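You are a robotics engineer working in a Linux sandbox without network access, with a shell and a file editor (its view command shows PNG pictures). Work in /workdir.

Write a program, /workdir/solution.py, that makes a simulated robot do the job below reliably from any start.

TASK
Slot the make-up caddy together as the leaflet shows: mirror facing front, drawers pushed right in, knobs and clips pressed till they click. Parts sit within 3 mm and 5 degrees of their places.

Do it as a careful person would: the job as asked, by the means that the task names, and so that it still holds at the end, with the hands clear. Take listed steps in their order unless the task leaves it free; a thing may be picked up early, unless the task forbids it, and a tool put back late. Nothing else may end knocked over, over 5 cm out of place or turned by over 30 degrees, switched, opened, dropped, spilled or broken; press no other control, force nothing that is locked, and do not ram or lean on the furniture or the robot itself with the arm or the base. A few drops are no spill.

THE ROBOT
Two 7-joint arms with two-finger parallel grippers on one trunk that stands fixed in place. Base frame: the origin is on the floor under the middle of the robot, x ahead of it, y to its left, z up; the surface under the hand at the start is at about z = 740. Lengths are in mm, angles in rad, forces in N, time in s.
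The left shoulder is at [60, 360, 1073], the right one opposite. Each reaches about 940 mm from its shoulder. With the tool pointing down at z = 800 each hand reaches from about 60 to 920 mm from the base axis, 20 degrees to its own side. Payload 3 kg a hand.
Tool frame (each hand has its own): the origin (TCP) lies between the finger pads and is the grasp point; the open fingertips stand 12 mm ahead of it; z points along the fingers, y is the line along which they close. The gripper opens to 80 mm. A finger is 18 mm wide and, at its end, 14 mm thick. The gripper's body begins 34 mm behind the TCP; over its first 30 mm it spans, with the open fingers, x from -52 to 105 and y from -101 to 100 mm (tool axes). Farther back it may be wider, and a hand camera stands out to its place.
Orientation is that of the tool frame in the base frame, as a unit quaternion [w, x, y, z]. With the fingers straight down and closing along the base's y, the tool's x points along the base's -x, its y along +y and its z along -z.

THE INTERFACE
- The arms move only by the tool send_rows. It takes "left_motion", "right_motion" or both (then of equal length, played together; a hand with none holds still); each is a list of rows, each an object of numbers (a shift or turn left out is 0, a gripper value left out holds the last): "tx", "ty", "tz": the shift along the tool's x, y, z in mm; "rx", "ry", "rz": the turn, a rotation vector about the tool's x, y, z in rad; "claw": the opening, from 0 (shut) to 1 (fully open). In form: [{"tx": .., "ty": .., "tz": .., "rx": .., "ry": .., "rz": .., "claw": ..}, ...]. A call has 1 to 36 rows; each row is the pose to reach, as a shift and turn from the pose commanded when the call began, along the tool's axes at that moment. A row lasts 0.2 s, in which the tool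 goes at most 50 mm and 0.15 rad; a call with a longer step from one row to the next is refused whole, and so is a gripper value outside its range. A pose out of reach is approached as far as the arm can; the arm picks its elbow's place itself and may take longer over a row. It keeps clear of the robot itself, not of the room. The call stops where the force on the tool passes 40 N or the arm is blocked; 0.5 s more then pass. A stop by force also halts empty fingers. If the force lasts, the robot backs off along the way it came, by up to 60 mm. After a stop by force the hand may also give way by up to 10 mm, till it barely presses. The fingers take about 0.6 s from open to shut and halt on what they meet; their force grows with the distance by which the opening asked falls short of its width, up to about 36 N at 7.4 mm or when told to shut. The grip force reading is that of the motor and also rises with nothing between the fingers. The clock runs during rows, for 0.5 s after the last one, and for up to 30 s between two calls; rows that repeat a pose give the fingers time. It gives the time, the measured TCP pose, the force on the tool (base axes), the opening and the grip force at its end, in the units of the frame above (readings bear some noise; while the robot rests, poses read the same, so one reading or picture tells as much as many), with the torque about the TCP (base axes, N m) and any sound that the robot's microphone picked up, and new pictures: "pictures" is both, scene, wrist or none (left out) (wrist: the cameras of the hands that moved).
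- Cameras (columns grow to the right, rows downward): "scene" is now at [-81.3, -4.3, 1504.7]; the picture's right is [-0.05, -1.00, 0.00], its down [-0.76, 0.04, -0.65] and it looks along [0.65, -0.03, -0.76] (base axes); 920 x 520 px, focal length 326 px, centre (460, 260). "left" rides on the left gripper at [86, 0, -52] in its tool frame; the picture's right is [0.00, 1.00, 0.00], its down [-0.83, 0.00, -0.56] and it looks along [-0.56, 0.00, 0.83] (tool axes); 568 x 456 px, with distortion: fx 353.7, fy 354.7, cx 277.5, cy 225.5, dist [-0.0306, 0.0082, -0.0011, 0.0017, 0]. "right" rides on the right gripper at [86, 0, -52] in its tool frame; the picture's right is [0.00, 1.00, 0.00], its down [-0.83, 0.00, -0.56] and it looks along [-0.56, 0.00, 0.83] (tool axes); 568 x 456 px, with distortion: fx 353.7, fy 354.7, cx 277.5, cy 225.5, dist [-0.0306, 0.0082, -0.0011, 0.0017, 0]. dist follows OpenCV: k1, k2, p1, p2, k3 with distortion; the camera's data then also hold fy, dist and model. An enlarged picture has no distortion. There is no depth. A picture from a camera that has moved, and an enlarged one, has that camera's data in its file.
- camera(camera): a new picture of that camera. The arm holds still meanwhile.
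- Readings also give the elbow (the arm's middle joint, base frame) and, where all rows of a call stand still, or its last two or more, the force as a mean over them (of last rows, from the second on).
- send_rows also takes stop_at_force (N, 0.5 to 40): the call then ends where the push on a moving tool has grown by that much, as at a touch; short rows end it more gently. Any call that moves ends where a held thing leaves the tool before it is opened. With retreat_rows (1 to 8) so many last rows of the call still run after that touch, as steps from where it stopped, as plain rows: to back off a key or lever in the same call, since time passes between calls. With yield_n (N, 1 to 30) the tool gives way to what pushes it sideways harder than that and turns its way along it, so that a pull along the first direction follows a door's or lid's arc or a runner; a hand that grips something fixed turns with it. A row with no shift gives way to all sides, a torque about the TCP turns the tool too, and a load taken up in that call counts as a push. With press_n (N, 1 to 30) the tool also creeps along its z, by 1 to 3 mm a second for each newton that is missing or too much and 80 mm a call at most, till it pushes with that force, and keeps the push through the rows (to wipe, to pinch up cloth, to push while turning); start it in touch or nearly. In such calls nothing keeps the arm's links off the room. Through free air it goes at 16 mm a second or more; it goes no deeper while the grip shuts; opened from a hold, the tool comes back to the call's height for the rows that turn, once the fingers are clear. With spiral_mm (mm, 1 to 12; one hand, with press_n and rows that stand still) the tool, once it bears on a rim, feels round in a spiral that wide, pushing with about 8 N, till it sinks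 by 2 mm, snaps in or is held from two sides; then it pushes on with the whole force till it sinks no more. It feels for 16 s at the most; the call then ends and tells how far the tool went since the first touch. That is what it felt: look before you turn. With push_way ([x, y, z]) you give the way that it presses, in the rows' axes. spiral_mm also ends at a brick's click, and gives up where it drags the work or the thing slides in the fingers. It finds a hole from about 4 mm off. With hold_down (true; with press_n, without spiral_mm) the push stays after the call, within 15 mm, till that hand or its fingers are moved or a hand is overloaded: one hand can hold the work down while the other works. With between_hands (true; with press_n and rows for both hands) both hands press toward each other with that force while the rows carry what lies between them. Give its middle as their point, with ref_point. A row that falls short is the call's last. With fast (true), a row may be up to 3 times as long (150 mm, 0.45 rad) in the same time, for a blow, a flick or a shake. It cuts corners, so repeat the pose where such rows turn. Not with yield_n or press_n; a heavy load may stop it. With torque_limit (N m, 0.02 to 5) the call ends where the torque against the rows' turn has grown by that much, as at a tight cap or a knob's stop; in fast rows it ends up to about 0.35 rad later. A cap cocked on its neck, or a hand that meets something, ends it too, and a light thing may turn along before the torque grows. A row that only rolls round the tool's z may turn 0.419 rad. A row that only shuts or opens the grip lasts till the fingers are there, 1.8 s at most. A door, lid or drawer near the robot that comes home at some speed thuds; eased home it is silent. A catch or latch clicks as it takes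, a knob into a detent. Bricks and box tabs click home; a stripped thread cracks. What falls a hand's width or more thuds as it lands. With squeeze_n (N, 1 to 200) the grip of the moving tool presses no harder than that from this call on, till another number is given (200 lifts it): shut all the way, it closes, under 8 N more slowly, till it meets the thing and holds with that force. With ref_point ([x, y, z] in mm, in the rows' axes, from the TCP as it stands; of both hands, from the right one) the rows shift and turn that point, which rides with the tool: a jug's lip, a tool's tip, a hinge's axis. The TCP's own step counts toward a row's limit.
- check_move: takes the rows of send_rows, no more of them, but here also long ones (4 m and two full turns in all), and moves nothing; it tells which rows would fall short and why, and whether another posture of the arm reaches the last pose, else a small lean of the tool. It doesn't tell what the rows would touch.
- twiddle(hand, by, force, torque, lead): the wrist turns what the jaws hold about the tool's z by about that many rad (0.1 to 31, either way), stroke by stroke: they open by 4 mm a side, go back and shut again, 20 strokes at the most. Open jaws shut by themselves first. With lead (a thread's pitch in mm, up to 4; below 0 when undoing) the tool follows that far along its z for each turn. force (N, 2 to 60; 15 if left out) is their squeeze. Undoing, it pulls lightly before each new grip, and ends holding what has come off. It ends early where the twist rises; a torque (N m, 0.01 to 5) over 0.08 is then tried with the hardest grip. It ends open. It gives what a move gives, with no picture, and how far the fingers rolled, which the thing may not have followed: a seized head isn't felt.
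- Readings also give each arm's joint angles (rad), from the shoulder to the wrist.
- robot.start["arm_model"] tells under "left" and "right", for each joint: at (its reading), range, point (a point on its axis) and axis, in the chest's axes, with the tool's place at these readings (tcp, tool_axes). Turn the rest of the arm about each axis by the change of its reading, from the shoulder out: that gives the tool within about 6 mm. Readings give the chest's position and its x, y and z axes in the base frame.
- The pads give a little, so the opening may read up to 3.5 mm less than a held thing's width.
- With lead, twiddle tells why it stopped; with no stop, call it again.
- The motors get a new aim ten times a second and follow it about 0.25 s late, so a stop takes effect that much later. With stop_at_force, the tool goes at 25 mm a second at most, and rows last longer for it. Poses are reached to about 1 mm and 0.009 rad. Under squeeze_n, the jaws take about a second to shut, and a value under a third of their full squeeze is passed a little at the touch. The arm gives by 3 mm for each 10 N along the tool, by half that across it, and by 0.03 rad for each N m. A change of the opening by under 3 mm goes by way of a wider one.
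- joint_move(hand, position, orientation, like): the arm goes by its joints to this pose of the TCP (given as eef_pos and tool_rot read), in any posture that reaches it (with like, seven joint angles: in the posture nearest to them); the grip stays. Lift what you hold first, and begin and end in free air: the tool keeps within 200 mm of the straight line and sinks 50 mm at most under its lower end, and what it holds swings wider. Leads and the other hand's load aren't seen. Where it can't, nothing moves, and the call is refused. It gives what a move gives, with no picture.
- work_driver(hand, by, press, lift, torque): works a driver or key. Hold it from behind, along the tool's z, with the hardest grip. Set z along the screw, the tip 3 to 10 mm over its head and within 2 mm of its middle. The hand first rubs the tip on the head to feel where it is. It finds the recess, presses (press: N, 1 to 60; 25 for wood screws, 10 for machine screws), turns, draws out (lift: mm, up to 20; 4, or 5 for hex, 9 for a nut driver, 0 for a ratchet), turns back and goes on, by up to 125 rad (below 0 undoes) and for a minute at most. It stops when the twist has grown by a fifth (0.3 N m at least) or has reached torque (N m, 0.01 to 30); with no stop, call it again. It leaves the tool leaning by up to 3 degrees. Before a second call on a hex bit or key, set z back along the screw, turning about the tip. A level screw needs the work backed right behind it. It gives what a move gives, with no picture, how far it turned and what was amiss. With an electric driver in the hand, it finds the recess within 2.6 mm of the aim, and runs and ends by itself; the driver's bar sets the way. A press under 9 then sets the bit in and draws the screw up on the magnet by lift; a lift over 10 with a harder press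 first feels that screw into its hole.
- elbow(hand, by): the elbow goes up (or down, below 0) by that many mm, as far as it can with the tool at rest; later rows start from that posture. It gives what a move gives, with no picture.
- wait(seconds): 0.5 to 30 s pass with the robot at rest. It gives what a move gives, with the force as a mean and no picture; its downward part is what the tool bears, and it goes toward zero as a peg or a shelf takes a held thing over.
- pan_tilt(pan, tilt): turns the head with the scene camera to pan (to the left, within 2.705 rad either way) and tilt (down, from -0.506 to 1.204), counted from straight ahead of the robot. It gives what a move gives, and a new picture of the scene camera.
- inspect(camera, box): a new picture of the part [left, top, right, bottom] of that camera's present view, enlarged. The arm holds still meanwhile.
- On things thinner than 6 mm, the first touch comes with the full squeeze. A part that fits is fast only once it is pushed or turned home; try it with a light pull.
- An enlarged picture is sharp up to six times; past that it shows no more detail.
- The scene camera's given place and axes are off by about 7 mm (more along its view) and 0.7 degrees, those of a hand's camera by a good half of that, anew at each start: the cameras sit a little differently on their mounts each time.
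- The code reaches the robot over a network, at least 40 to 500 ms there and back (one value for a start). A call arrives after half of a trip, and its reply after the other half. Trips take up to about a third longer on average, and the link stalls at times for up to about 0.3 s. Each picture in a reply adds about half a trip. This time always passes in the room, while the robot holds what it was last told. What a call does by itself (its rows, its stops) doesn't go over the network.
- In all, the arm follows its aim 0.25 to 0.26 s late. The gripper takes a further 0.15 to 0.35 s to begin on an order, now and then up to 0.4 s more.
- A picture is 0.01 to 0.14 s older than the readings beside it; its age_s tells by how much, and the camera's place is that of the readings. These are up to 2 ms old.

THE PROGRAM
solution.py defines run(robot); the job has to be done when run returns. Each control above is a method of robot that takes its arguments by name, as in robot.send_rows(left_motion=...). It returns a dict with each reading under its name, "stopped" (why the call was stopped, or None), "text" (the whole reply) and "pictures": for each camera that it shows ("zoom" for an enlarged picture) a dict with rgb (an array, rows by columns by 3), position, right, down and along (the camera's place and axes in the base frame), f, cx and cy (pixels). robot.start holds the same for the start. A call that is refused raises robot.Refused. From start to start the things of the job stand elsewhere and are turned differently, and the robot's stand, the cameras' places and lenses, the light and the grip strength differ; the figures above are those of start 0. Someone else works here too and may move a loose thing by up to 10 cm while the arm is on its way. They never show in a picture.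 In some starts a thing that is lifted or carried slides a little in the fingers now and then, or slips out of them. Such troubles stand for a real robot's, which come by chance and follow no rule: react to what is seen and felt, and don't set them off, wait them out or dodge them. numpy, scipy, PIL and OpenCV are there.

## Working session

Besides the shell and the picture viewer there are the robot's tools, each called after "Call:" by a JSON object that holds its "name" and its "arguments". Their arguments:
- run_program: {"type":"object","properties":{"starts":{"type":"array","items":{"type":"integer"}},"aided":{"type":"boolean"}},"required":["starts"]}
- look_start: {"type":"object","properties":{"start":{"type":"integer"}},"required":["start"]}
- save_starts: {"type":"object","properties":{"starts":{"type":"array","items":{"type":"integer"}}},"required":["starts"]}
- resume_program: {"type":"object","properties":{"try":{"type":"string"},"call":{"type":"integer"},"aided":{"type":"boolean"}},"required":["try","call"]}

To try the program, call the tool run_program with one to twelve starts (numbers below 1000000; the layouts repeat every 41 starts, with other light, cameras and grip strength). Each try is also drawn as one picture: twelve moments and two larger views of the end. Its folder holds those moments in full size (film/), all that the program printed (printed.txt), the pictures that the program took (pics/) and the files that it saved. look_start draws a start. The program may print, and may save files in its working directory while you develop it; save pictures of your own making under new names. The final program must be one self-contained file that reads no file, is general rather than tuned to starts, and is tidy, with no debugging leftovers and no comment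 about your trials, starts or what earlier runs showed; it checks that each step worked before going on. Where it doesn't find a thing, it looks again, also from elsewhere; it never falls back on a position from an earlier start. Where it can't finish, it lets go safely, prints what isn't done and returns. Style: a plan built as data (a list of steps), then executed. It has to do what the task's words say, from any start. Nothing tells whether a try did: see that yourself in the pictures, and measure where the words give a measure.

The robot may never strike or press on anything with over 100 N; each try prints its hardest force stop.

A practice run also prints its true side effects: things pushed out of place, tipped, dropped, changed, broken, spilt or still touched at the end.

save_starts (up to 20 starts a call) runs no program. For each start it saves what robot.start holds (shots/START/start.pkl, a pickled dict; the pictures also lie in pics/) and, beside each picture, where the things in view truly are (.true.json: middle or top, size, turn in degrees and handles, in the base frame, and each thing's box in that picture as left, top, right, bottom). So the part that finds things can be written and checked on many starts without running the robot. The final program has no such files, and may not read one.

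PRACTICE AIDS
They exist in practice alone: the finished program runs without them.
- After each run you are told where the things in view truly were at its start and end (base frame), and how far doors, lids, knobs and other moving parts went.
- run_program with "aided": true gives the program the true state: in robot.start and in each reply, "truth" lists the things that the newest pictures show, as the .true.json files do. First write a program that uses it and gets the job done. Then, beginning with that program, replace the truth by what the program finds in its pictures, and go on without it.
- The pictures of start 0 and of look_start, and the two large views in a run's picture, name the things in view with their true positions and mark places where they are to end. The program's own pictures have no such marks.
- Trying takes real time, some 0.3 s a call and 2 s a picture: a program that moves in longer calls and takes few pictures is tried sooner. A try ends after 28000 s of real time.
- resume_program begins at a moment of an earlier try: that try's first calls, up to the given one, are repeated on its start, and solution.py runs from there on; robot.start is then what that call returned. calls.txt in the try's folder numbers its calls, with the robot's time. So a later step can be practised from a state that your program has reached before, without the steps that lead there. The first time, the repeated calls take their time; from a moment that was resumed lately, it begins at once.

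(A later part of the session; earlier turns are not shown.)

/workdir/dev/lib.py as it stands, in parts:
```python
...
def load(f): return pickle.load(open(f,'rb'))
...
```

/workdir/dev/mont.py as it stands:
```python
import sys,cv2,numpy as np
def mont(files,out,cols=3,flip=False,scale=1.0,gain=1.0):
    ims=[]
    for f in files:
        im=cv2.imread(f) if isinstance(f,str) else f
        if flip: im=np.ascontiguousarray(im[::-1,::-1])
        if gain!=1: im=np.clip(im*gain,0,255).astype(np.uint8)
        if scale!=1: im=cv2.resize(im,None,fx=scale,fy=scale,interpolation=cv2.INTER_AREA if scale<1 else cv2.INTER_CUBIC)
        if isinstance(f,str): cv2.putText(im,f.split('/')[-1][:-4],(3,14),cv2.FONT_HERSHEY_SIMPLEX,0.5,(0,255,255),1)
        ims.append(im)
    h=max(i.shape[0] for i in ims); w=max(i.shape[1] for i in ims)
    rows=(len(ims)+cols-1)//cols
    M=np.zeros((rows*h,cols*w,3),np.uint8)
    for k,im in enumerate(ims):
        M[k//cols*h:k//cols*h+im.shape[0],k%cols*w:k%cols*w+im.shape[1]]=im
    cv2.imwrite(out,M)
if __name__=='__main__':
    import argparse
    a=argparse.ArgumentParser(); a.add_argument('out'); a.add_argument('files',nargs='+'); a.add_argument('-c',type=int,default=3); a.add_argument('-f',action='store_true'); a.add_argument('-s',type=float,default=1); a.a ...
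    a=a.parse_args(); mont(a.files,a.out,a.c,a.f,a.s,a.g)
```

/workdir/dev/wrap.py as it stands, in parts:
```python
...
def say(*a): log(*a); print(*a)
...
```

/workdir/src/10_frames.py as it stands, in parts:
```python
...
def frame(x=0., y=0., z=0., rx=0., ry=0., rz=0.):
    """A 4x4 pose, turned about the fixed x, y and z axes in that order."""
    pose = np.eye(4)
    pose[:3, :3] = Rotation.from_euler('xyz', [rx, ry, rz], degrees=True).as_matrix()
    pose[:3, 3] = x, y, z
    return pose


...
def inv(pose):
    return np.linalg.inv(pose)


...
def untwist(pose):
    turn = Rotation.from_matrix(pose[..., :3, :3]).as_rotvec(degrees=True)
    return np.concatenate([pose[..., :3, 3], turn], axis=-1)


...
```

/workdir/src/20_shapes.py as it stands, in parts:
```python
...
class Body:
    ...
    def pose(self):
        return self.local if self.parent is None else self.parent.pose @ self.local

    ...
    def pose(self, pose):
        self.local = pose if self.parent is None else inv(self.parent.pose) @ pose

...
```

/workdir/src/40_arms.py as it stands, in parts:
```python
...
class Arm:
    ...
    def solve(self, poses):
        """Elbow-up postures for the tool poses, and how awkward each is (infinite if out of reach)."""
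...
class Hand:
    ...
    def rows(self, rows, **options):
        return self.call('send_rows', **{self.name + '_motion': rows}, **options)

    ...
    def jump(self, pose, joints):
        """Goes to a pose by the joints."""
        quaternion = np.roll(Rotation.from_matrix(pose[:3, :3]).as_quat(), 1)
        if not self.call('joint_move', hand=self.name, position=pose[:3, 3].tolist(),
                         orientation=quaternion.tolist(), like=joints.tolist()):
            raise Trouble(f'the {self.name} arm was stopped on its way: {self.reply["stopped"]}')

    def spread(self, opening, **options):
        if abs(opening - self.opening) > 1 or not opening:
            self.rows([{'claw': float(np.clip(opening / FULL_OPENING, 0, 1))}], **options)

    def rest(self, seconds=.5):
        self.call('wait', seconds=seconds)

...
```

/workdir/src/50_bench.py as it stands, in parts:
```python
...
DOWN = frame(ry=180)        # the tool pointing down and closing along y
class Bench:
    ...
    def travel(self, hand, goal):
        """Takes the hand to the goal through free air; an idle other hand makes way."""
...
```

```bash
cd /workdir; cat src/70* src/90* dev/wrap.py dev/build.py dev/lib.py
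```

```text
# ---------------------------------------------------------------------- taking a part

@dataclass
class Grasp:
    pose: np.ndarray        # of the tool, in the part's frame
    width: float = 5.
    cost: float = 0.
    spare: float = 12.      # how much wider the fingers are when they come and go
    lean: float = 0.        # how far a board tips in its rack as the fingers shut

    @property
    def opening(self):
        return self.width + self.spare


@dataclass
class Job:
    """How one part gets to its place."""
    part: str
    hand: str
    home: np.ndarray        # in the caddy's frame
    approach: list          # offsets (x, y, z and turns) from home; the last is where the part is lined up
    grasps: list
    entry: tuple = ()       # offsets between there and the place where it is let go
    let_go: tuple = (0, 0, 0)
    mates: tuple = ()       # the parts it has to meet, if not just the base
    force: float = 8.

    def pose(self, offset):
        """The part's pose in the caddy's frame at that offset."""
        return frame(*(self.home[:3, 3] + offset[:3]), *offset[3:]) @ frame(*-self.home[:3, 3]) @ self.home


def leaning(part, grasp):
    """The part's pose once the grasp has tipped it about its foot."""
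    foot = part.shape.low[2] + 8
    return part.pose @ frame(z=foot, rx=grasp.lean) @ frame(z=-foot)


def rate_grasps(bench, hand, part, grasps, later):
    """The grasp that leaves most room and suits the arm best, both where the part is and at its later poses."""
    taking = np.array([[backed(leaning(part, g) @ g.pose, d) for d in (45, 20, 0)] for g in grasps])
    using = np.array([[pose @ g.pose for pose in later] + [backed(later[-1] @ g.pose, 30)] for g in grasps])
    poses = np.concatenate([taking, using], 1)
    joints, awkward = (result.reshape(*poses.shape[:2], -1) for result in hand.arm.solve(poses))
    wraps = np.maximum(abs(np.diff(joints[:, :3, 6])).max(1), abs(np.diff(joints[:, 3:, 6])).max(1)) > 2
    bounds = -np.array([g.cost for g in grasps]) - .8 * awkward.max((1, 2)) - np.where(wraps, np.inf, 0)
    obstacles = bench.obstacles(hand, [part])
    best = -np.inf, None
    for k in np.argsort(-bounds):
        if bounds[k] <= best[0]:
            break
        grasp = grasps[k]
        room = hand.clearance(poses[k], joints[k], obstacles, 5, grasp.opening).min()
        if room > .7:
            best = max(best, (bounds[k] - (5 - room) ** 2 / 3, grasp), key=lambda rated: rated[0])
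    return best[1]


def recheck(bench, part, views):
    """Fits a part that stands in a rack or on the table to new pictures, and tells whether it is still there."""
    if part.parent:
        fit([Guess(bench.riders(part.parent), (2, 2, .7, .1, .1, .3))], views, bench.scene)
        guess = Guess([part], (1, .6, .4, 1, .3, .4), part.pose)
    else:
        guess = Guess([part], (3, 3, 1, 2, 2, 3))
    return fit([guess], views, bench.scene) > .55


def take(bench, hand, part, grasps, later):
    """Grips the part in a way that also suits its later poses, and lifts it clear."""
    for _ in range(4):
        grasp = rate_grasps(bench, hand, part, grasps, later)
        if not grasp:
            raise Trouble(f'there is no room to grip the {part.name}')
        before = part.pose
        bench.travel(hand, backed(leaning(part, grasp) @ grasp.pose, 70))
        hand.spread(max(grasp.opening, 50))
        if not recheck(bench, part, [hand.picture(padded(part.points, 15))]):
            bench.locate([part], part.middle)
            continue
        if gap(before, part.pose)[0] > 6:
            continue
        goal = leaning(part, grasp) @ grasp.pose
        hand.spread(grasp.opening)
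        hand.line(backed(goal, 22))
        hand.trim(backed(goal, 22), within=.7)
        if hand.line(goal, pace=4, stop_at_force=8):
            hand.trim(goal, within=.6)
            hand.spread(0)
            if abs(hand.opening + .5 - grasp.width) < 2:
                part.parent, part.local = hand, inv(grasp.pose)
                hand.load, hand.grasp = part, grasp
                hand.line(shifted(hand.pose, 28 * leaning_up(part, grasp)), pace=4, stop_at_force=15)
                return
            hand.spread(grasp.opening)
        hand.line(backed(goal, 60), pace=8)
    raise Trouble(f'the {part.name} could not be gripped')


def leaning_up(part, grasp):
    return part.pose[:3, 2] if grasp.lean else np.array([0, 0, 1.])


# ---------------------------------------------------------------------- setting a part in

IN_HAND = np.array([2, .3, 2, .4, 2, .4])       # how a part may be off between the pads, along the tool's axes
ON_TABLE = np.array([1.5, 1.5, .4, .05, .05, .6])
IN_PLACE = np.array([.5, .5, .4, .7, .7, .3])


def sight(bench, hand, job, views):
    """Fits the held part and the caddy to the views. Returns the frame that the part has to be brought to."""
    part, base = hand.load, bench['base']
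    mates = [bench[name] for name in job.mates]
    caddy = bench.riders(base)
    held, whole = Guess([part], IN_HAND, hand.pose), Guess(caddy, ON_TABLE)
    fit([held, whole], views, bench.scene)
    if held.support < .55 or whole.support < .55:
        held, whole = Guess([part], IN_HAND * [3, 1, 3, 1, 3, 1], hand.pose), Guess(caddy, ON_TABLE * [6, 6, 1, 1, 1, 6])
        fit([held, whole], views, bench.scene)
    if held.support < .45:
        raise Trouble(f'the {part.name} is not seen in the hand')
    if whole.support < .45:
        raise Trouble('the caddy is not where it was')
    if not mates or len(views) < 2:
        return base.pose
    refine([Guess([part], IN_HAND / 2, hand.pose), Guess([b for b in caddy if b not in mates], ON_TABLE / 2)]
           + [Guess([mate], IN_PLACE, base.pose @ frame(*mate.home[:3, 3])) for mate in mates], views, bench.scene)
    offsets = []
    for mate in mates:
        nearest = mate.shape.skin[part.shape.nearness(place(inv(part.pose) @ mate.pose, mate.shape.skin), 50).argmin()]
        offsets.append(place(mate.pose, nearest) - place(base.pose @ mate.home, nearest))
    return shifted(base.pose, np.mean(offsets, 0))


def post_observer(bench, hand, points, poses):
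    """Brings the other hand's camera to where it sees the points across this hand's line of sight."""
    joints = hand.arm.solve(np.array(poses))[0]
    avoid = [body for pose, posture in zip(poses, joints) for body in hand.bodies(pose, posture)]
    middle = points.mean(0)
    own = unit((hand.pose @ hand.camera.mount)[:3, 3] - middle)

    def across(eye):
        return .8 * np.linalg.norm(np.cross(unit(eye - middle), own)) + .3 * abs(unit(eye - middle) @ hand.pose[:3, 1])

    pose = bench.vantage(hand.other, points, slopes=(22, 35, 48), distances=(290, 380), avoid=avoid, merit=across)
    if pose is None:
        raise Trouble('there is no place to watch from')
    if gap(pose, hand.other.pose)[0] > 5:
        bench.travel(hand.other, pose)
    hand.other.spread(FULL_OPENING)


def both_views(bench, hand, part):
    points = padded(np.vstack([part.points, bench['base'].points]), 8)
    return [hand.picture(points), hand.other.picture(points)]


def set_in(bench, hand, job):
    """Brings the held part home, and keeps hold of it."""
    part, target = hand.load, bench['base'].pose

    def tool(offset):
        return target @ job.pose(offset) @ inv(part.local)

    bench.travel(hand, tool(job.approach[0]))
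    target = sight(bench, hand, job, [hand.picture(padded(np.vstack([part.points, bench['base'].points]), 8))])
    hand.line(tool(job.approach[0]))
    hand.line(*map(tool, job.approach[1:]), pace=5, stop_at_force=6)
    home = place(target @ job.home, thinned(part.shape.skin, 200))
    post_observer(bench, hand, np.vstack([thinned(part.points, 200), home]),
                  [tool(job.approach[-1]), tool(job.let_go), backed(tool(job.let_go), 70)])
    last = job.entry[-1] if job.entry else job.approach[-1]
    inward = unit(np.subtract(job.let_go[:3], last[:3]))
    for _ in range(4):
        target = sight(bench, hand, job, both_views(bench, hand, part))
        hand.trim(tool(job.approach[-1]), place(part.local, (0, 0, part.shape.low[2])))
        beyond = (*(job.let_go[:3] + inward * (0 if any(job.let_go) else 1.5)), *job.let_go[3:])
        hand.line(*map(tool, job.entry), tool(beyond), pace=2, stop_at_force=job.force)
        short = (tool(job.let_go) - hand.pose)[:3, 3] @ target[:3, :3] @ inward
        if short < 1.5:
            return
        hand.line(tool(job.approach[-1]), pace=4)
    raise Trouble(f'the {part.name} does not go in')


def let_go(bench, hand):
    part, hand.load = hand.load, None
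    hand.spread(hand.grasp.opening)
    part.ride_on(bench['base'])
    hand.line(backed(hand.pose, 25), pace=5)
    hand.line(backed(hand.pose, 45))


def misplacement(bench, hand, part):
    """How far (mm, degrees) a part in the caddy is from its home, by new pictures."""
    base = bench['base']
    part.local = part.home
    rest = [body for body in bench.riders(base) if body is not part]
    views = both_views(bench, hand, part)
    fit([Guess(rest + [part], ON_TABLE)], views, bench.scene)
    guess = Guess([part], (1.5, 1.5, 2, 1.5, 1.5, 1.5))
    fit([guess, Guess(rest, ON_TABLE / 3)], views, bench.scene)
    middle = frame(*part.shape.middle)
    return gap(part.home @ middle, part.local @ middle) if guess.support > .5 else (np.inf, np.inf)


def mount(bench, job, then=None):
    """Fetches a part, sets it in and checks it."""
    hand, part = getattr(bench, job.hand), bench[job.part]
    part.home = job.home
    later = [bench['base'].pose @ job.pose(offset) for offset in (*job.approach, *job.entry, job.let_go)]
    take(bench, hand, part, job.grasps, later)
    with hand.reserved():
        set_in(bench, hand, job)
        if then:
            then(bench, hand)
        let_go(bench, hand)
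    distance, angle = misplacement(bench, hand, part)
    print(f'{part.name}: {distance:.1f} mm and {angle:.1f} degrees from its place')
    if distance > 2.5 or angle > 4:
        raise Trouble(f'the {part.name} does not sit right')


# ---------------------------------------------------------------------- turning the caddy

WORK_SPOT = np.array([450., -20.])      # where both hands get at the caddy well, its front to the right


def choose_site(bench):
    """The free place nearest to the work spot, with room for the drawers in front of it."""
    base = bench['base']
    sites = twist([(x, y, base.pose[2, 3], 0, 0, 0) for x in range(380, 520, 10) for y in range(-200, 100, 10)])
    others = [body for body in bench.scene if body not in bench.riders(base)]
    lane = np.array([(x, y, 2) for x in range(-50, 51, 10) for y in range(-180, -64, 10)])
    outline = BASE.skin[BASE.skin[:, 2] == -4]
    cost = (np.linalg.norm(sites[:, :2, 3] - WORK_SPOT, axis=1) + 8 * (25 - room_for(outline, sites, others, 25))
            + .5 * (20 - room_for(lane, sites, others, 20))
            + 2 * (70 - room_for(outline, sites, [bench['cup']], 70)))
    return sites[cost.argmin()]


def sliding_way(bench, hand, site):
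    """Poses of the base on a free way over the table to the site, which the hand can follow."""
    base, dice = bench['base'], np.random.default_rng(0)
    others = [body for body in bench.scene if body not in bench.riders(base) and body is not hand.load]
    outline, grip = BASE.skin[BASE.skin[:, 2] == -4], inv(base.pose) @ hand.pose
    start = np.r_[base.pose[:2, 3], heading(base.pose)]
    ways = []
    for count in range(500):
        turn = -start[2] - (count % 2) * np.sign(-start[2]) * 360
        end = np.r_[site[:2, 3], start[2] + turn]
        stops = [start + f * (end - start) + np.r_[dice.normal(size=2) * count / 6, 0]
                 for f in np.sort(dice.choice([0, dice.random(), 1], 2))]
        corners = np.array([start, *stops, end])
        lengths = np.linalg.norm(np.diff(corners, axis=0) * [1, 1, 2.4], axis=1)
        steps = np.vstack([np.linspace(a, b, int(n / 12) + 2)[1:] for a, b, n in zip(corners, corners[1:], lengths)])
        poses = twist(np.c_[steps[:, :2], np.tile([site[2, 3], 0, 0], (len(steps), 1)), steps[:, 2]])
        room = room_for(outline, np.array([base.pose, *poses]), others, 25)
        wanted = np.minimum(room[0] + 3 * np.arange(len(room)), min(room[-1], 20))
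        if bench.work_area(poses[:, :3, 3] - [110, 0, 0]).all():
            ways.append((lengths.sum() + 150 * np.maximum(wanted - room, 0).max(), poses))
    for _, poses in sorted(ways, key=lambda way: way[0])[:200]:
        joints, awkward = hand.arm.solve(poses @ grip)
        if np.isfinite(awkward).all() and abs(np.diff(np.r_[hand.joints[6], joints[:, 6]])).max() < 1:
            return poses
    raise Trouble('there is no way to slide the base')


def slide_base(bench, hand):
    """Slides the base to its site by the wall that the hand holds in it."""
    base = bench['base']
    bench.park(hand.other)
    grip = inv(base.pose) @ hand.pose
    hand.line(*(sliding_way(bench, hand, choose_site(bench)) @ grip), pace=6, stop_at_force=15)
    base.pose = levelled(hand.pose @ inv(grip), base.pose[2, 3])
    post_observer(bench, hand, base.points, [hand.pose, backed(hand.pose, 70)])


# ---------------------------------------------------------------------- the plan

def pinches(spots, tilts, leans=(0,), width=5.):
    """Grasps on the faces of an upright board at each (x, z), tilted in its plane; earlier ones are preferred."""
    return [Grasp(frame(x, 0, z, ry=tilt) @ frame(ry=180, rz=spin), width, .15 * (i + j) + .3 * abs(lean), lean=lean)
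            for i, (x, z) in enumerate(spots) for j, tilt in enumerate(tilts) for spin in (0, 180) for lean in leans]


def wall(name, x, grasps):
    return Job(name, 'left', frame(x, rz=90), [(0, 0, 110), (0, 0, 12)], grasps)


POST_GRASPS = pinches([(20, 150)], (0, 10, -10))
SIDE_GRASPS = pinches([(32, 73), (20, 68)], (0, 10, 20, 30, 40))

PLAN = [
    ('find the parts', survey),
    ('right post wall', mount, wall('right post wall', 48.5, POST_GRASPS), slide_base),
    ('left post wall', mount, wall('left post wall', -48.5, POST_GRASPS)),
    ('right side wall', mount, wall('right side wall', 113.5, SIDE_GRASPS)),
    ('left side wall', mount, wall('left side wall', -113.5, SIDE_GRASPS)),
]


def run(robot):
    bench = Bench(robot)
    for index, (_, action, *arguments) in enumerate(PLAN):
        try:
            action(bench, *arguments)
        except Trouble as trouble:
            print(f'Stopped: {trouble}.')
            print('Not done: ' + '; '.join(step[0] for step in PLAN[index:]) + '.')
            return
    print('The caddy is assembled.')


# ===== development wrapper =====
import pickle, time, traceback, copy, base64, zlib, sys
np.set_printoptions(precision=2, suppress=True, linewidth=170)
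class Dev:
    n = 0; calls = 0; clock = 0.; truth = {}; f = None; quiet = 0; bench = None; t0 = time.time(); keep = True
def log(*a):
    if Dev.f is None: Dev.f = open('log.txt', 'w')
    print(*a, file=Dev.f, flush=True)
def say(*a): log(*a); print(*a)
def overlay(view, bodies, scene):
    im = np.clip(view.rgb[..., ::-1] * 1.2, 0, 255).astype(np.uint8); k = 1.5
    im = cv2.resize(im, None, fx=k, fy=k, interpolation=cv2.INTER_CUBIC)
    P, D = view.edges_of(bodies, scene) if bodies else ([], [])
    if len(P):
        px, d, n = view.across(P, D); off, cl = view.nearest_edge(px, n, 1.5)
        ok = (cl > .3) & (abs(off) < 2.5 * np.hypot(.4, .15 * view.focal / d))
        for p, o in zip(px, ok): cv2.circle(im, tuple(np.int32(((p + .5) * k - .5) * 16)), 14, (0, 255, 0) if o else (0, 0, 255), -1, cv2.LINE_AA, 4)
    return np.ascontiguousarray(im[::-1, ::-1]) if view.pose[2, 1] > 0 else im
SHAPES = {id(v): k for k, v in list(globals().items()) if isinstance(v, Shape)}
SHAPES.update({id(r[1]): f'RACKS[{i}][1]' for i, r in enumerate(RACKS)})
def pack(b): return (b.name, SHAPES.get(id(b.shape)) or ((b.shape.solids[0].centres, b.shape.solids[0].radii) if isinstance(b.shape.solids[0], Balls) else None), b.pose)
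def packview(v): return dict(png=cv2.imencode('.webp', v.rgb, [cv2.IMWRITE_WEBP_QUALITY, 97])[1], f=v.focal, c=v.centre, pose=v.pose, screens=[pack(b) for b in v.screens], cast=v.cast)
_init = View.__init__
def _vinit(self, picture, pose, screens=(), cast=(0, 0)): _init(self, picture, pose, screens, cast); self.cast = cast
View.__init__ = _vinit
_fit, _find = fit, find
def fit(guesses, views, scene):
    Dev.n += 1; tag = f'f{Dev.n:03d}'
    pickle.dump(dict(views=[packview(v) for v in views], scene=[pack(b) for b in scene], guesses=[([pack(b) for b in g.bodies], g.spread, g.anchor) for g in guesses]), open(tag + '.pkl', 'wb'))
    t = time.time(); r = _fit(guesses, views, scene)
    log(f'  {tag} {time.time() - t:.1f}s', *[f'| {g.bodies[0].name} {g.step} sup {g.support:.2f} n {g.seen}' for g in guesses])
    ims = [overlay(v, sum((g.bodies for g in guesses), []), scene) for v in views]
    cv2.imwrite(tag + '.jpg', np.hstack([cv2.resize(i, (i.shape[1] * 684 // i.shape[0], 684)) for i in ims]), [1, 88])
    return r
def find(group, view, others, level, inside):
    Dev.n += 1; tag = f'f{Dev.n:03d}'
    pickle.dump(dict(views=[packview(view)], scene=[pack(b) for b in others], find=(group[0].name, SHAPES[id(group[0].shape)]), level=level, racks=Dev.bench.racks), open(tag + '.pkl', 'wb'))
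    t = time.time(); q, pose = _find(group, view, others, level, inside)
    log(f'  {tag} {time.time() - t:.1f}s find {group[0].name} q {q:.2f}', None if pose is None else untwist(pose))
    b = [] if pose is None else [Body('x', group[0].shape, pose)]
    cv2.imwrite(tag + '.jpg', overlay(view, b, b + others), [1, 88])
    return q, pose
class Tap:
    def __init__(s, robot): s._r = robot; s.start = robot.start; s.Refused = robot.Refused
    def __getattr__(s, name):
        def call(**kw):
            r = getattr(s._r, name)(**kw); Dev.calls += 1
            tr = r.get('truth'); tr = tr.get('things') if isinstance(tr, dict) else tr
            if tr: Dev.truth = tr
            if 'clock' in r: Dev.clock = r['clock']
            h = kw.get('hand') or ('left' if 'left_motion' in kw else 'right' if 'right_motion' in kw else None)
            if h:
                rows = kw.get(h + '_motion') or [{}]; opt = {k: v for k, v in kw.items() if not k.endswith('_motion') and k not in ('hand', 'position', 'orientation', 'like')}
                last = np.array([rows[-1].get(k, 0) for k in ('tx', 'ty', 'tz')])
                extra = [l for l in r['text'].split('\n') if (':' not in l[:22] or 'ound' in l) and 'joints allow' not in l]
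                log(f'#{Dev.calls} {Dev.clock:.1f} {h[0]} {name[:5]} n{len(rows)} {last.round(1)}', rows[-1].get('claw', ''), opt or '', '->', np.array(r[h + '_eef_pos']), 'F', np.array(r[h + '_wrist_force']), 'T', np.array(r[h + '_torque']), 'w', r[h + '_grip_width'], ('STOP ' + r['stopped']) if r['stopped'] else '', ' '.join(extra)[:300])
            return r
        return call
_binit = Bench.__init__
def _bench(self, robot): _binit(self, robot); Dev.bench = self
Bench.__init__ = _bench
_ls = least_squares
def least_squares(*a, **k):
    r = _ls(*a, **k); log('  ls', r.x, 'rms', np.std(r.fun[:-18]) * .4); return r
def state_of(b):
    par = lambda p: None if p is None else p.name
    return dict(things=[(n, SHAPES[id(t.shape)], t.local, par(t.parent)) for n, t in b.things.items()], homes={n: t.home for n, t in b.things.items()}, racks=b.racks, calls=Dev.calls,
                cams={c.name: (c.mount, c.cast, c.focal, c.centre, c.size) for c in (b.left.camera, b.right.camera, b.head)},
                loads={h.name: h.load and h.load.name for h in (b.left, b.right)}, arms={h.name: h.arm.__dict__ for h in (b.left, b.right)})
def restore(b, st):
    hands = {'left': b.left, 'right': b.right}
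    b.things = {n: Body(n, eval(s), l) for n, s, l, p in st['things']}
    for n, s, l, p in st['things']: b[n].parent = hands.get(p) or b.things.get(p); b[n].home = st['homes'][n]
    set_racks(b, st['racks'])
    b.head = Camera.__new__(Camera); b.head.name, b.head.robot = 'scene', b.robot
    for c in (b.left.camera, b.right.camera, b.head): c.mount, c.cast, c.focal, c.centre, c.size = st['cams'][c.name]
    for n, h in hands.items(): h.load = b.things.get(st['loads'][n])
    Dev.calls = st['calls']
_rate = rate_grasps
def rate_grasps(bench, hand, part, *a):
    t = time.time(); g = _rate(bench, hand, part, *a); log(f'  grasp {time.time() - t:.1f}s', part.name, g and (g.pose[:3, 3], 'z', g.pose[:3, 2], 'x', g.pose[:3, 0], g.cost, g.lean)); return g
RESUME = None; STOP = None; HOOK = None
_run = run
def run(robot):
    if RESUME:
        st = pickle.loads(zlib.decompress(base64.b64decode(RESUME))); start = dict(robot.start)
        start.update(arm_model=st['arm_model'], pictures={h: dict(position=[0, 0, 0], along=[0, 0, 1], down=[0, 1, 0], f=1, cx=0, cy=0, rgb=np.zeros((2, 2, 3))) for h in ('left', 'right')})
        if 'left_eef_pos' not in start: start.update({k: v for k, v in robot.wait(seconds=.5).items() if k != 'pictures'})
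        tap = Tap(robot); tap.start = start
    else: tap = Tap(robot)
    def wrapped(k, label, action):
        def go(bench, *a):
            if RESUME and k == st['k']: restore(bench, st)
            if k:
                pickle.dump(dict(state_of(bench), k=k, arm_model=tap.start['arm_model']), open(f'state{k:02d}.pkl', 'wb'))
            log(f'== step {k} {label} calls {Dev.calls} clock {Dev.clock:.0f} real {time.time() - Dev.t0:.0f}')
            try: return action(bench, *a)
            except Trouble as e: log('TROUBLE', e); raise
        return go
    PLAN[:] = [(s[0], wrapped(k, s[0], s[1]), *s[2:]) for k, s in enumerate(PLAN)][st['k'] if RESUME else 0:STOP]
    if HOOK: PLAN.append(('hook', HOOK))
    try: _run(tap)
    except Exception: say(traceback.format_exc())
    log(f'end clock {Dev.clock:.0f} real {time.time() - Dev.t0:.0f} calls {Dev.calls}')
    b = Dev.bench
    for t in b.scene: log(t.name, getattr(t.parent, 'name', None), untwist(t.local))
import glob,sys,argparse,zlib,base64,pickle
a=argparse.ArgumentParser(); a.add_argument('--final',action='store_true'); a.add_argument('--resume'); a.add_argument('--stop',type=int); a.add_argument('--hook'); a=a.parse_args()
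s=''.join(open(f).read() for f in sorted(glob.glob('/workdir/src/[0-9]*.py')))
if not a.final:
    s+=open('/workdir/dev/wrap.py').read()
    if a.resume:
        r,k=a.resume.split(':'); raw=open(glob.glob(f'/workdir/runs/{r}*/state{int(k):02d}.pkl')[0],'rb').read()
        s+=f'RESUME = {base64.b64encode(zlib.compress(raw))!r}\n'; print('resume at call',pickle.loads(raw)['calls'])
    if a.stop: s+=f'STOP = {a.stop}\n'
    if a.hook: s+=open(f'/workdir/dev/{a.hook}').read()+'\nHOOK = hook\n'
compile(s,'solution.py','exec'); open('/workdir/solution.py','w').write(s); print(s.count('\n'),'lines')
import glob,sys,pickle,time,json
import numpy as np,cv2
sys.path.insert(0,'/workdir/dev')
from mont import mont
for _f in sorted(glob.glob('/workdir/src/[0-9]*.py')):
    exec(compile(open(_f).read(),_f,'exec'))
def load(f): return pickle.load(open(f,'rb'))
def overlay(view,bodies,scene,scale=2,flip=True,gain=1.2):
    im=cv2.resize(np.clip(view.rgb[...,::-1]*gain,0,255).astype(np.uint8),None,fx=scale,fy=scale,interpolation=cv2.INTER_CUBIC)
    P,D=view.edges_of(bodies,scene)
    if len(P):
        px,d,n=view.across(P,D); off,cl=view.nearest_edge(px,n,1.5)
        ok=(cl>.3)&(abs(off)<2*np.hypot(.4,.15*view.focal/d))
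        for p,o in zip(px,ok):
            cv2.circle(im,tuple(np.int32(((p+.5)*scale-.5)*16)),int(8*scale),(0,255,0) if o else (0,0,255),-1,cv2.LINE_AA,4)
    return np.ascontiguousarray(im[::-1,::-1]) if flip and view.pose[2,1]>0 else im
def oldview(f,h,cal=True):
    import meas
    d=load('/workdir/runs/'+f+'.pkl'); p=meas.L0(f,h) if cal else d['pic']
    T=aim(p['position'],p['along'],p['down']); v=View(p,T); v.state=d['state']; v.extra=d['extra']; return v
def toolpose(st,h):
    T=np.eye(4); q=st[h+'_tool_rot']; T[:3,:3]=Rotation.from_quat([*q[1:],q[0]]).as_matrix(); T[:3,3]=st[h+'_eef_pos']; return T
np.set_printoptions(precision=2,suppress=True,linewidth=170)
def rectify(view,T,ur,vr,s=5,w=0,outline=None,gain=1.3,grid=10):
    """T: frame whose x,y span the plane"""
    u=np.arange(ur[0],ur[1],1/s); v=np.arange(vr[1],vr[0],-1/s)
    U,V=np.meshgrid(u,v); px=view.project(place(T,np.stack([U,V,U*0+w],-1)))[0].astype('f')
    im=np.clip(cv2.remap(np.ascontiguousarray(view.rgb[...,::-1]),px,None,cv2.INTER_CUBIC)*gain,0,255).astype(np.uint8)
    ov=im.copy()
    if grid:
        for a in np.arange(np.ceil(ur[0]/grid)*grid,ur[1],grid):
            c=int(round((a-ur[0])*s)); cv2.line(ov,(c,0),(c,im.shape[0]),(255,255,0),1); cv2.putText(im,f'{a:g}',(c+1,10),0,0.35,(0,255,255),1)
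        for a in np.arange(np.ceil(vr[0]/grid)*grid,vr[1],grid):
            c=int(round((vr[1]-a)*s)); cv2.line(ov,(0,c),(im.shape[1],c),(255,255,0),1); cv2.putText(im,f'{a:g}',(0,c-1),0,0.35,(0,255,255),1)
        im=cv2.addWeighted(im,.85,ov,.15,0)
    for loop in outline or []:
        p=np.c_[(loop[:,0]-ur[0])*s,(vr[1]-loop[:,1])*s]
        cv2.polylines(im,[np.int32(p*16)],True,(0,255,0),1,cv2.LINE_AA,4)
    return im
```

View /workdir/runs/012_start0/film.png

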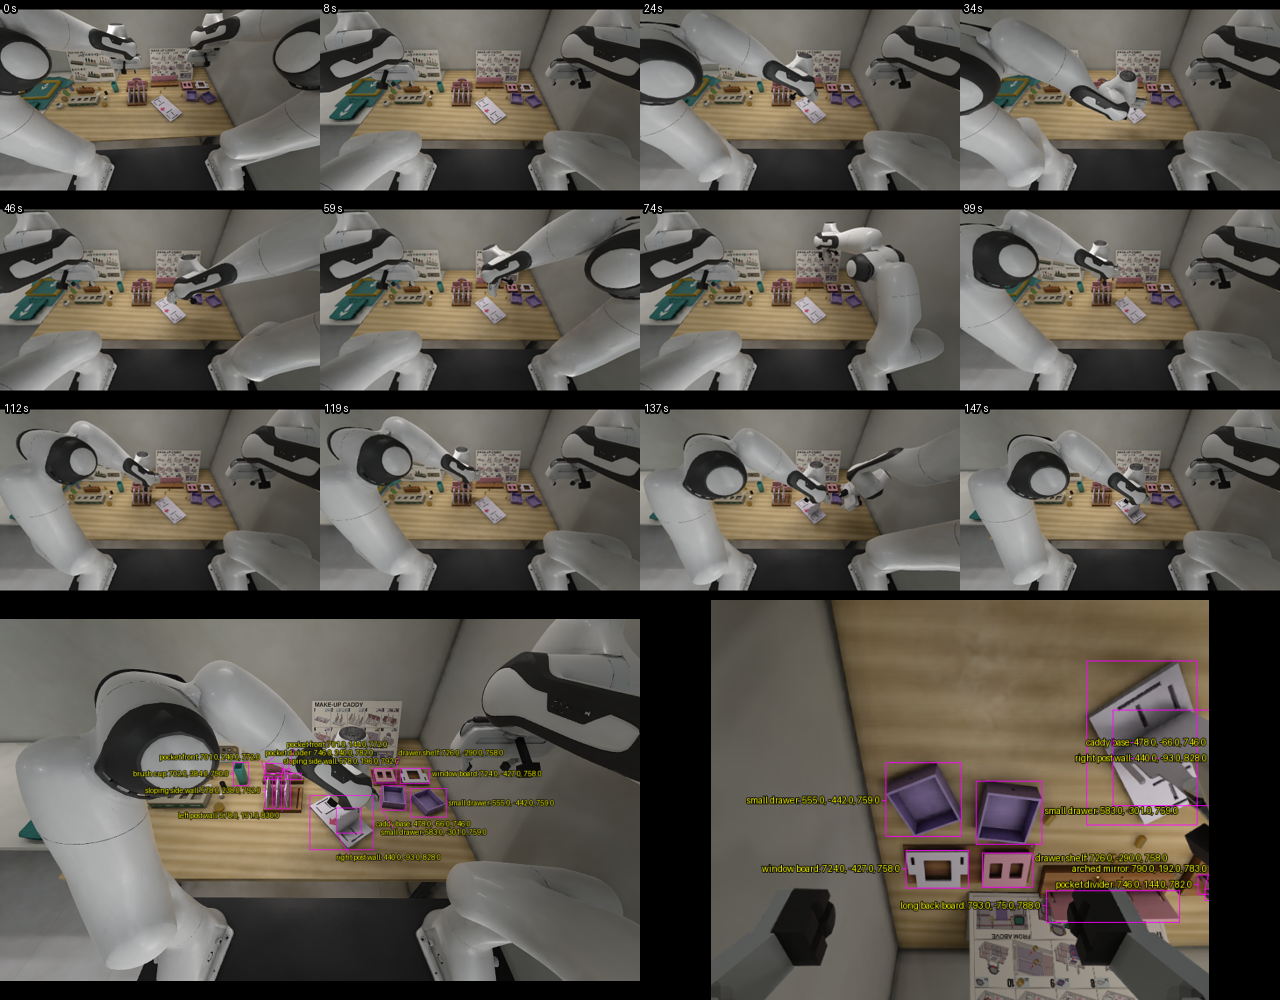

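```bash
cd /workdir; cat > dev/h_err.py <<'E'
def hook(bench):
    h=bench.left
    bench.travel(h, frame(470,-20,960)@DOWN)
    C=h.pose.copy(); say('range',h.arm.low,h.arm.high)
    def go(d,n=2,**o):
        nonlocal C
        row=dict(tx=d[0],ty=d[1],tz=d[2]); h.rows([row]*n,**o); C=C@frame(*d)
        say(d,n,o,untwist(inv(C)@h.pose))
    for k in range(5): go((0,0,0))
    h.rest(1); say('wait',untwist(inv(C)@h.pose))
    for k in range(6): go((0,.3,0))
    for k in range(4): go((0,-.3,0),8)
    h.rest(2); say('wait',untwist(inv(C)@h.pose))
    for k in range(3): go((0,0,5)); go((0,0,-5))
    for k in range(3): go((0,0,5),stop_at_force=8); go((0,0,-5),stop_at_force=8)
    for k in range(2): go((0,0,5),8); go((0,0,-5),8)
    h.spread(30); say('spread',untwist(inv(C)@h.pose))
    h.spread(60); say('spread',untwist(inv(C)@h.pose))
    for k in range(5):
        h.jump(C,h.arm.solve(C)[0][0]); say('jump',untwist(inv(C)@h.pose))
        C=C@frame(y=.3)
    for k in range(3):
        C=C@frame(z=3);h.jump(C,h.joints); say('jump z',untwist(inv(C)@h.pose))
E
python dev/build.py --resume 012:1 --stop 1 --hook h_err.py; sed -n 36,42p runs/012_start0/calls.txt | cut -c1-200
```

```text
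resume at call 39
1677 lines
36 74.0 s joint_move
37 77.7 s joint_move
38 78.0 s inspect
39 92.5 s inspect
40 99.3 s joint_move
41 100.7 s send_rows
42 100.9 s inspect
```

```bash
cd /workdir; sed -i "s/if HOOK: PLAN.append(('hook', HOOK))/if HOOK: PLAN.append(('hook', wrapped(STOP or 99, 'hook', HOOK)))/" dev/wrap.py; python dev/build.py --resume 012:1 --stop 1 --hook h_err.py
```

```text
resume at call 39
1677 lines
```

Call:
{"name": "resume_program", "arguments": {"try": "012_start0", "call": 39, "aided": true}}

```text
start 0: the program ran to its end; ended at 154 s after 44 calls; force stops 0; side effects: none; picture: runs/013_start0/film.png
truly, at the start (base frame, mm): caddy base middle [478.0, -66.0, 746.0], turned -143.0 degrees; sloping side wall middle [578.0, 238.0, 792.0], turned -90.0 degrees; left post wall middle [578.0, 151.0, 830.0], turned -90.0 degrees; sloping side wall middle [578.0, 196.0, 792.0], turned -90.0 degrees; right post wall middle [578.0, 115.0, 830.0], turned -90.0 degrees; pocket front middle [701.0, 240.0, 772.0], turned 90.0 degrees; pocket divider middle [746.0, 240.0, 782.0], turned 90.0 degrees; pocket front middle [701.0, 144.0, 772.0], turned -90.0 degrees; pocket divider middle [746.0, 144.0, 782.0], turned -90.0 degrees; arched mirror middle [790.0, 192.0, 783.0], turned -90.0 degrees; long back board middle [793.0, -75.0, 788.0], turned -90.0 degrees; drawer shelf middle [726.0, -290.0, 758.0], turned -90.0 degrees; window board middle [724.0, -427.0, 758.0], turned -90.0 degrees; small drawer middle [583.0, -301.0, 759.0], turned -99.0 degrees; small drawer middle [555.0, -442.0, 759.0], turned -67.0 degrees; brush cup middle [702.0, 384.0, 790.0], turned 4.0 degrees
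truly, at the end (base frame, mm): caddy base middle [478.0, -66.0, 746.0], turned -143.0 degrees; sloping side wall middle [578.0, 238.0, 792.0], turned -90.0 degrees; left post wall middle [578.0, 151.0, 830.0], turned -90.0 degrees; sloping side wall middle [578.0, 196.0, 792.0], turned -90.0 degrees; right post wall middle [578.0, 115.0, 830.0], turned -90.0 degrees; pocket front middle [701.0, 240.0, 772.0], turned 90.0 degrees; pocket divider middle [746.0, 240.0, 782.0], turned 90.0 degrees; pocket front middle [701.0, 144.0, 772.0], turned -90.0 degrees; pocket divider middle [746.0, 144.0, 782.0], turned -90.0 degrees; arched mirror middle [790.0, 192.0, 783.0], turned -90.0 degrees; long back board middle [793.0, -75.0, 788.0], turned -90.0 degrees; drawer shelf middle [726.0, -290.0, 758.0], turned -90.0 degrees; window board middle [724.0, -427.0, 758.0], turned -90.0 degrees; small drawer middle [583.0, -301.0, 759.0], turned -99.0 degrees; small drawer middle [555.0, -442.0, 759.0], turned -67.0 degrees; brush cup middle [702.0, 384.0, 790.0], turned 4.0 degrees
range [-2.86 -1.73 -2.86  0.1  -2.86 -0.58 -3.65] [2.86 1.73 2.86 3.04 2.86 3.12 2.08]
(0, 0, 0) 2 {} [-0.1  0.3 -0.2  0.  -0.   0. ]
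(0, 0, 0) 2 {} [-0.1  0.3 -0.2  0.  -0.   0. ]
(0, 0, 0) 2 {} [-0.1  0.3 -0.2  0.  -0.   0. ]
(0, 0, 0) 2 {} [-0.1  0.3 -0.2  0.  -0.   0. ]
(0, 0, 0) 2 {} [-0.1  0.3 -0.2  0.  -0.   0. ]
wait [-0.1  0.3 -0.2  0.  -0.   0. ]
(0, 0.3, 0) 2 {} [-0.1 -0.  -0.2  0.  -0.   0. ]
(0, 0.3, 0) 2 {} [-0.   0.7 -0.2  0.  -0.   0. ]
(0, 0.3, 0) 2 {} [ 0.1  0.3 -0.2  0.  -0.   0. ]
(0, 0.3, 0) 2 {} [ 0.1 -0.  -0.2  0.  -0.   0. ]
(0, 0.3, 0) 2 {} [ 1.   0.5 -0.3  0.  -0.   0. ]
(0, 0.3, 0) 2 {} [ 0.4  0.4 -0.9  0.  -0.   0. ]
(0, -0.3, 0) 8 {} [ 0.3  0.2 -0.5  0.  -0.   0. ]
(0, -0.3, 0) 8 {} [ 0.3  0.5 -0.5  0.  -0.   0. ]
(0, -0.3, 0) 8 {} [ 0.3  0.  -0.   0.  -0.   0. ]
(0, -0.3, 0) 8 {} [ 0.2 -0.7  0.   0.  -0.   0. ]
wait [ 0.3 -0.7  0.   0.  -0.   0. ]
(0, 0, 5) 2 {} [ 0.59 -0.49  0.6   0.   -0.    0.  ]
(0, 0, -5) 2 {} [ 0.3  0.7  0.6  0.  -0.   0. ]
(0, 0, 5) 2 {} [ 0.39  0.61 -0.5   0.   -0.    0.  ]
(0, 0, -5) 2 {} [ 0.4  0.6 -0.1  0.  -0.   0. ]
(0, 0, 5) 2 {} [ 0.29  0.61 -0.3   0.   -0.    0.  ]
(0, 0, -5) 2 {} [ 0.3  0.4 -0.   0.  -0.   0. ]
(0, 0, 5) 2 {'stop_at_force': 8} [ 0.39  0.41  0.1   0.   -0.    0.  ]
(0, 0, -5) 2 {'stop_at_force': 8} [ 0.3  0.3 -0.5  0.  -0.   0. ]
(0, 0, 5) 2 {'stop_at_force': 8} [ 0.39  0.61 -0.1   0.   -0.    0.  ]
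(0, 0, -5) 2 {'stop_at_force': 8} [-0.7  0.1 -0.   0.  -0.   0. ]
(0, 0, 5) 2 {'stop_at_force': 8} [-0.31  0.11  0.3  -0.    0.11 -0.  ]
(0, 0, -5) 2 {'stop_at_force': 8} [-0.4  0.3 -0.   0.  -0.   0. ]
(0, 0, 5) 8 {} [-0.11  1.51 -0.9   0.   -0.    0.  ]
(0, 0, -5) 8 {} [-0.9   1.   -0.11  0.   -0.    0.  ]
(0, 0, 5) 8 {} [ 0.19 -0.09 -0.7   0.   -0.    0.  ]
(0, 0, -5) 8 {} [-0.   1.   0.5  0.  -0.   0. ]
spread [-0.6  0.8  0.1  0.  -0.   0. ]
spread [-0.6  0.8  0.1  0.  -0.   0. ]
jump [ 0.3 -0.2  0.3  0.  -0.   0. ]
jump [ 0.3 -0.4  0.3  0.  -0.   0. ]
jump [ 0.4  0.2  0.3  0.  -0.   0. ]
jump [ 0.4 -0.1  0.2  0.  -0.   0. ]
jump [ 0.4 -0.4  0.2  0.  -0.   0. ]
jump z [-0.31 -0.39  0.4   0.   -0.    0.  ]
jump z [-0.12  0.01 -0.    0.   -0.    0.  ]
jump z [-0.22 -0.18  0.8   0.   -0.    0.  ]
The caddy is assembled.
```

```bash
cd /workdir; python - <<'E'
import json,glob,collections
for n in range(30):
    t=json.load(open(f'shots/{n}/pics/000_scene.true.json')); t=t['things'] if isinstance(t,dict) else t
    if n==0: print(t[0])
    print(n,[(x['name'][:6],round(x.get('turn',x.get('turned',x.get('turn_deg',0))))) for x in t if x['name'] in('arched mirror','long back board','window board','drawer shelf','caddy base','brush cup')]) if n<30 and n%3==0 else 0
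E
ls runs/007_start* | head -40; ls dev
```

```text
{'name': 'caddy base', 'centre': [478.0, -66.0, 746.0], 'size': [252.0, 128.0, 12.0], 'yaw': -143.0, 'tilt': 0, 'foot_top_z': [740.0, 752.0], 'box': [433, 245, 525, 325]}
0 [('caddy ', 0), ('arched', 0), ('long b', 0), ('drawer', 0), ('window', 0), ('brush ', 0)]
3 [('caddy ', 0), ('arched', 0), ('long b', 0), ('drawer', 0), ('window', 0), ('brush ', 0)]
6 [('caddy ', 0), ('arched', 0), ('long b', 0), ('drawer', 0), ('window', 0), ('brush ', 0)]
9 [('caddy ', 0), ('arched', 0), ('long b', 0), ('drawer', 0), ('window', 0), ('brush ', 0)]
12 [('caddy ', 0), ('arched', 0), ('long b', 0), ('drawer', 0), ('window', 0), ('brush ', 0)]
15 [('caddy ', 0), ('arched', 0), ('long b', 0), ('drawer', 0), ('window', 0), ('brush ', 0)]
18 [('caddy ', 0), ('arched', 0), ('long b', 0), ('drawer', 0), ('window', 0), ('brush ', 0)]
21 [('caddy ', 0), ('arched', 0), ('long b', 0), ('drawer', 0), ('window', 0), ('brush ', 0)]
24 [('caddy ', 0), ('arched', 0), ('long b', 0), ('drawer', 0), ('window', 0), ('brush ', 0)]
27 [('caddy ', 0), ('arched', 0), ('long b', 0), ('drawer', 0), ('window', 0), ('brush ', 0)]
runs/007_start1:
all.pkl
all.png
calls.txt
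film
film.png
pics
printed.txt
solution.py
z0.pkl
z0.png
z1.pkl
z1.png
z2.pkl
z2.png

runs/007_start10:
all.pkl
all.png
calls.txt
film
film.png
pics
printed.txt
solution.py
z0.pkl
z0.png
z1.pkl
z1.png
z2.pkl
z2.png

runs/007_start2:
all.pkl
all.png
calls.txt
film
film.png
pics
printed.txt
base.py
build.py
cal1.py
cal2.py
col.py
ex1.py
ex2.py
ex3.py
ex4.py
ex5.py
ex6.py
ex7.py
h_err.py
lib.py
meas.py
mont.py
t1.py
t2.py
t3.py
t4.py
t5.py
t6.py
wrap.py
```

```bash
cd /workdir; python - <<'E'
import json,glob,collections
c=collections.Counter()
for n in range(30):
    t=json.load(open(f'shots/{n}/pics/000_scene.true.json')); t=t['things'] if isinstance(t,dict) else t
    for x in t:
        if x['name'] in('arched mirror','long back board','window board','drawer shelf','left post wall','right post wall','sloping side wall','pocket front','pocket divider'): c[x['name'],round(x['yaw']/5)*5]+=1
    print(n,[(x['name'][:7],*map(int,x['centre'][:2]),int(x['yaw'])) for x in t if x['name'] in('caddy base','small drawer','brush cup','long back board') or 'knob' in x['name'] or 'clip' in x['name']])
print(c)
E
```

```text
0 [('caddy b', 478, -66, -143), ('long ba', 793, -75, -90), ('small d', 583, -301, -99), ('small d', 555, -442, -67), ('brush c', 702, 384, 4)]
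1 [('caddy b', 540, -63, -40), ('long ba', 843, -75, -90), ('small d', 539, -279, -57), ('small d', 557, -438, -63), ('brush c', 611, 321, 132)]
2 [('caddy b', 510, -38, -4), ('long ba', 793, -125, -90), ('small d', 534, -298, -115), ('small d', 541, -477, -108), ('brush c', 503, 297, -15)]
3 [('caddy b', 437, -99, -3), ('long ba', 793, -175, -90), ('small d', 524, -303, -103), ('small d', 508, -445, -125), ('brush c', 546, 277, -138)]
4 [('caddy b', 503, -160, 8), ('long ba', 793, -175, -90), ('small d', 503, -394, -87), ('small d', 573, -505, -85), ('brush c', 462, 235, 112)]
5 [('caddy b', 504, -124, -47), ('long ba', 793, -125, -90), ('small d', 450, -343, -73), ('small d', 591, -360, -100), ('brush c', 774, 262, 0)]
6 [('caddy b', 561, -54, -103), ('long ba', 793, -75, -90), ('small d', 505, -274, -55), ('small d', 565, -440, -125), ('brush c', 531, 352, 36)]
7 [('caddy b', 487, -50, -173), ('long ba', 843, -75, -90), ('small d', 536, -216, -78), ('small d', 633, -383, -119), ('brush c', 562, 318, 37)]
8 [('caddy b', 487, -68, -123), ('long ba', 793, -75, -90), ('small d', 530, -279, -93), ('small d', 502, -420, -60), ('brush c', 547, 300, -162)]
9 [('caddy b', 563, -97, -88), ('long ba', 793, -75, -90), ('small d', 503, -289, -88), ('small d', 514, -414, -80), ('brush c', 404, 122, 138)]
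10 [('caddy b', 489, -35, 38), ('long ba', 793, -75, -90), ('small d', 493, -245, -90), ('small d', 460, -440, -76), ('brush c', 381, 282, -40)]
11 [('caddy b', 553, -43, -87), ('long ba', 793, -75, -90), ('small d', 519, -261, -101), ('small d', 571, -464, -112), ('brush c', 721, 394, 155)]
12 [('caddy b', 477, -44, -38), ('long ba', 793, -75, -90), ('small d', 596, -262, -56), ('small d', 529, -463, -70), ('brush c', 681, 346, 104)]
13 [('caddy b', 480, -75, -173), ('long ba', 793, -75, -90), ('small d', 482, -225, -83), ('small d', 587, -463, -75), ('brush c', 687, -66, -45)]
14 [('caddy b', 496, -61, -126), ('long ba', 793, -75, -90), ('small d', 475, -290, -85), ('small d', 477, -434, -106), ('brush c', 341, 243, 98)]
15 [('caddy b', 553, -49, 78), ('long ba', 793, -75, -90), ('small d', 606, -314, -91), ('small d', 488, -443, -102), ('brush c', 740, 340, -135)]
16 [('caddy b', 489, -84, -165), ('long ba', 793, -75, -90), ('small d', 553, -265, -71), ('small d', 491, -438, -110), ('brush c', 409, 196, 134)]
17 [('caddy b', 477, -26, 22), ('long ba', 793, -75, -90), ('small d', 455, -295, -95), ('small d', 573, -453, -97), ('brush c', 412, 294, 22)]
18 [('caddy b', 457, -112, 153), ('long ba', 793, -75, -90), ('small d', 538, -299, -86), ('small d', 561, -432, -90), ('brush c', 723, 333, 165)]
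19 [('caddy b', 497, -146, 111), ('long ba', 793, -175, -90), ('small d', 561, -373, -95), ('small d', 488, -516, -74), ('brush c', 620, 260, -69)]
20 [('caddy b', 567, -106, 142), ('long ba', 843, -125, -90), ('small d', 539, -333, -75), ('small d', 594, -502, -113), ('brush c', 413, 147, 132)]
21 [('caddy b', 501, -26, 18), ('long ba', 843, -75, -90), ('small d', 643, -273, -80), ('small d', 537, -403, -67), ('brush c', 454, 267, -165)]
22 [('caddy b', 439, -125, 22), ('long ba', 793, -125, -90), ('small d', 576, -321, -96), ('small d', 438, -413, -108), ('brush c', 684, 297, 26)]
23 [('caddy b', 478, -22, 29), ('long ba', 793, -75, -90), ('small d', 553, -286, -74), ('small d', 527, -418, -78), ('brush c', 596, 293, -166)]
24 [('caddy b', 484, -63, -152), ('long ba', 793, -75, -90), ('small d', 531, -263, -61), ('small d', 552, -447, -96), ('brush c', 770, 382, 16)]
25 [('caddy b', 485, -141, 33), ('long ba', 793, -175, -90), ('small d', 484, -355, -84), ('small d', 537, -509, -79), ('brush c', 401, 205, -113)]
26 [('caddy b', 516, -21, -153), ('long ba', 793, -75, -90), ('small d', 593, -310, -90), ('small d', 597, -437, -92), ('brush c', 427, 288, 81)]
27 [('caddy b', 452, -87, 51), ('long ba', 793, -75, -90), ('small d', 499, -299, -72), ('small d', 538, -442, -82), ('brush c', 594, 350, -91)]
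28 [('caddy b', 480, -156, -93), ('long ba', 793, -175, -90), ('small d', 495, -383, -96), ('small d', 507, -531, -117), ('brush c', 625, 275, 144)]
29 [('caddy b', 454, -130, -2), ('long ba', 793, -175, -90), ('small d', 494, -287, -83), ('small d', 539, -487, -116), ('brush c', 546, 217, 3)]
Counter({('sloping side wall', -90): 60, ('left post wall', -90): 30, ('right post wall', -90): 30, ('pocket front', 90): 30, ('pocket divider', 90): 30, ('pocket front', -90): 30, ('pocket divider', -90): 30, ('arched mirror', -90): 30, ('long back board', -90): 30, ('drawer shelf', -90): 26, ('window board', -90): 26, ('window board', -85): 4, ('drawer shelf', -95): 3, ('drawer shelf', -85): 1})
```

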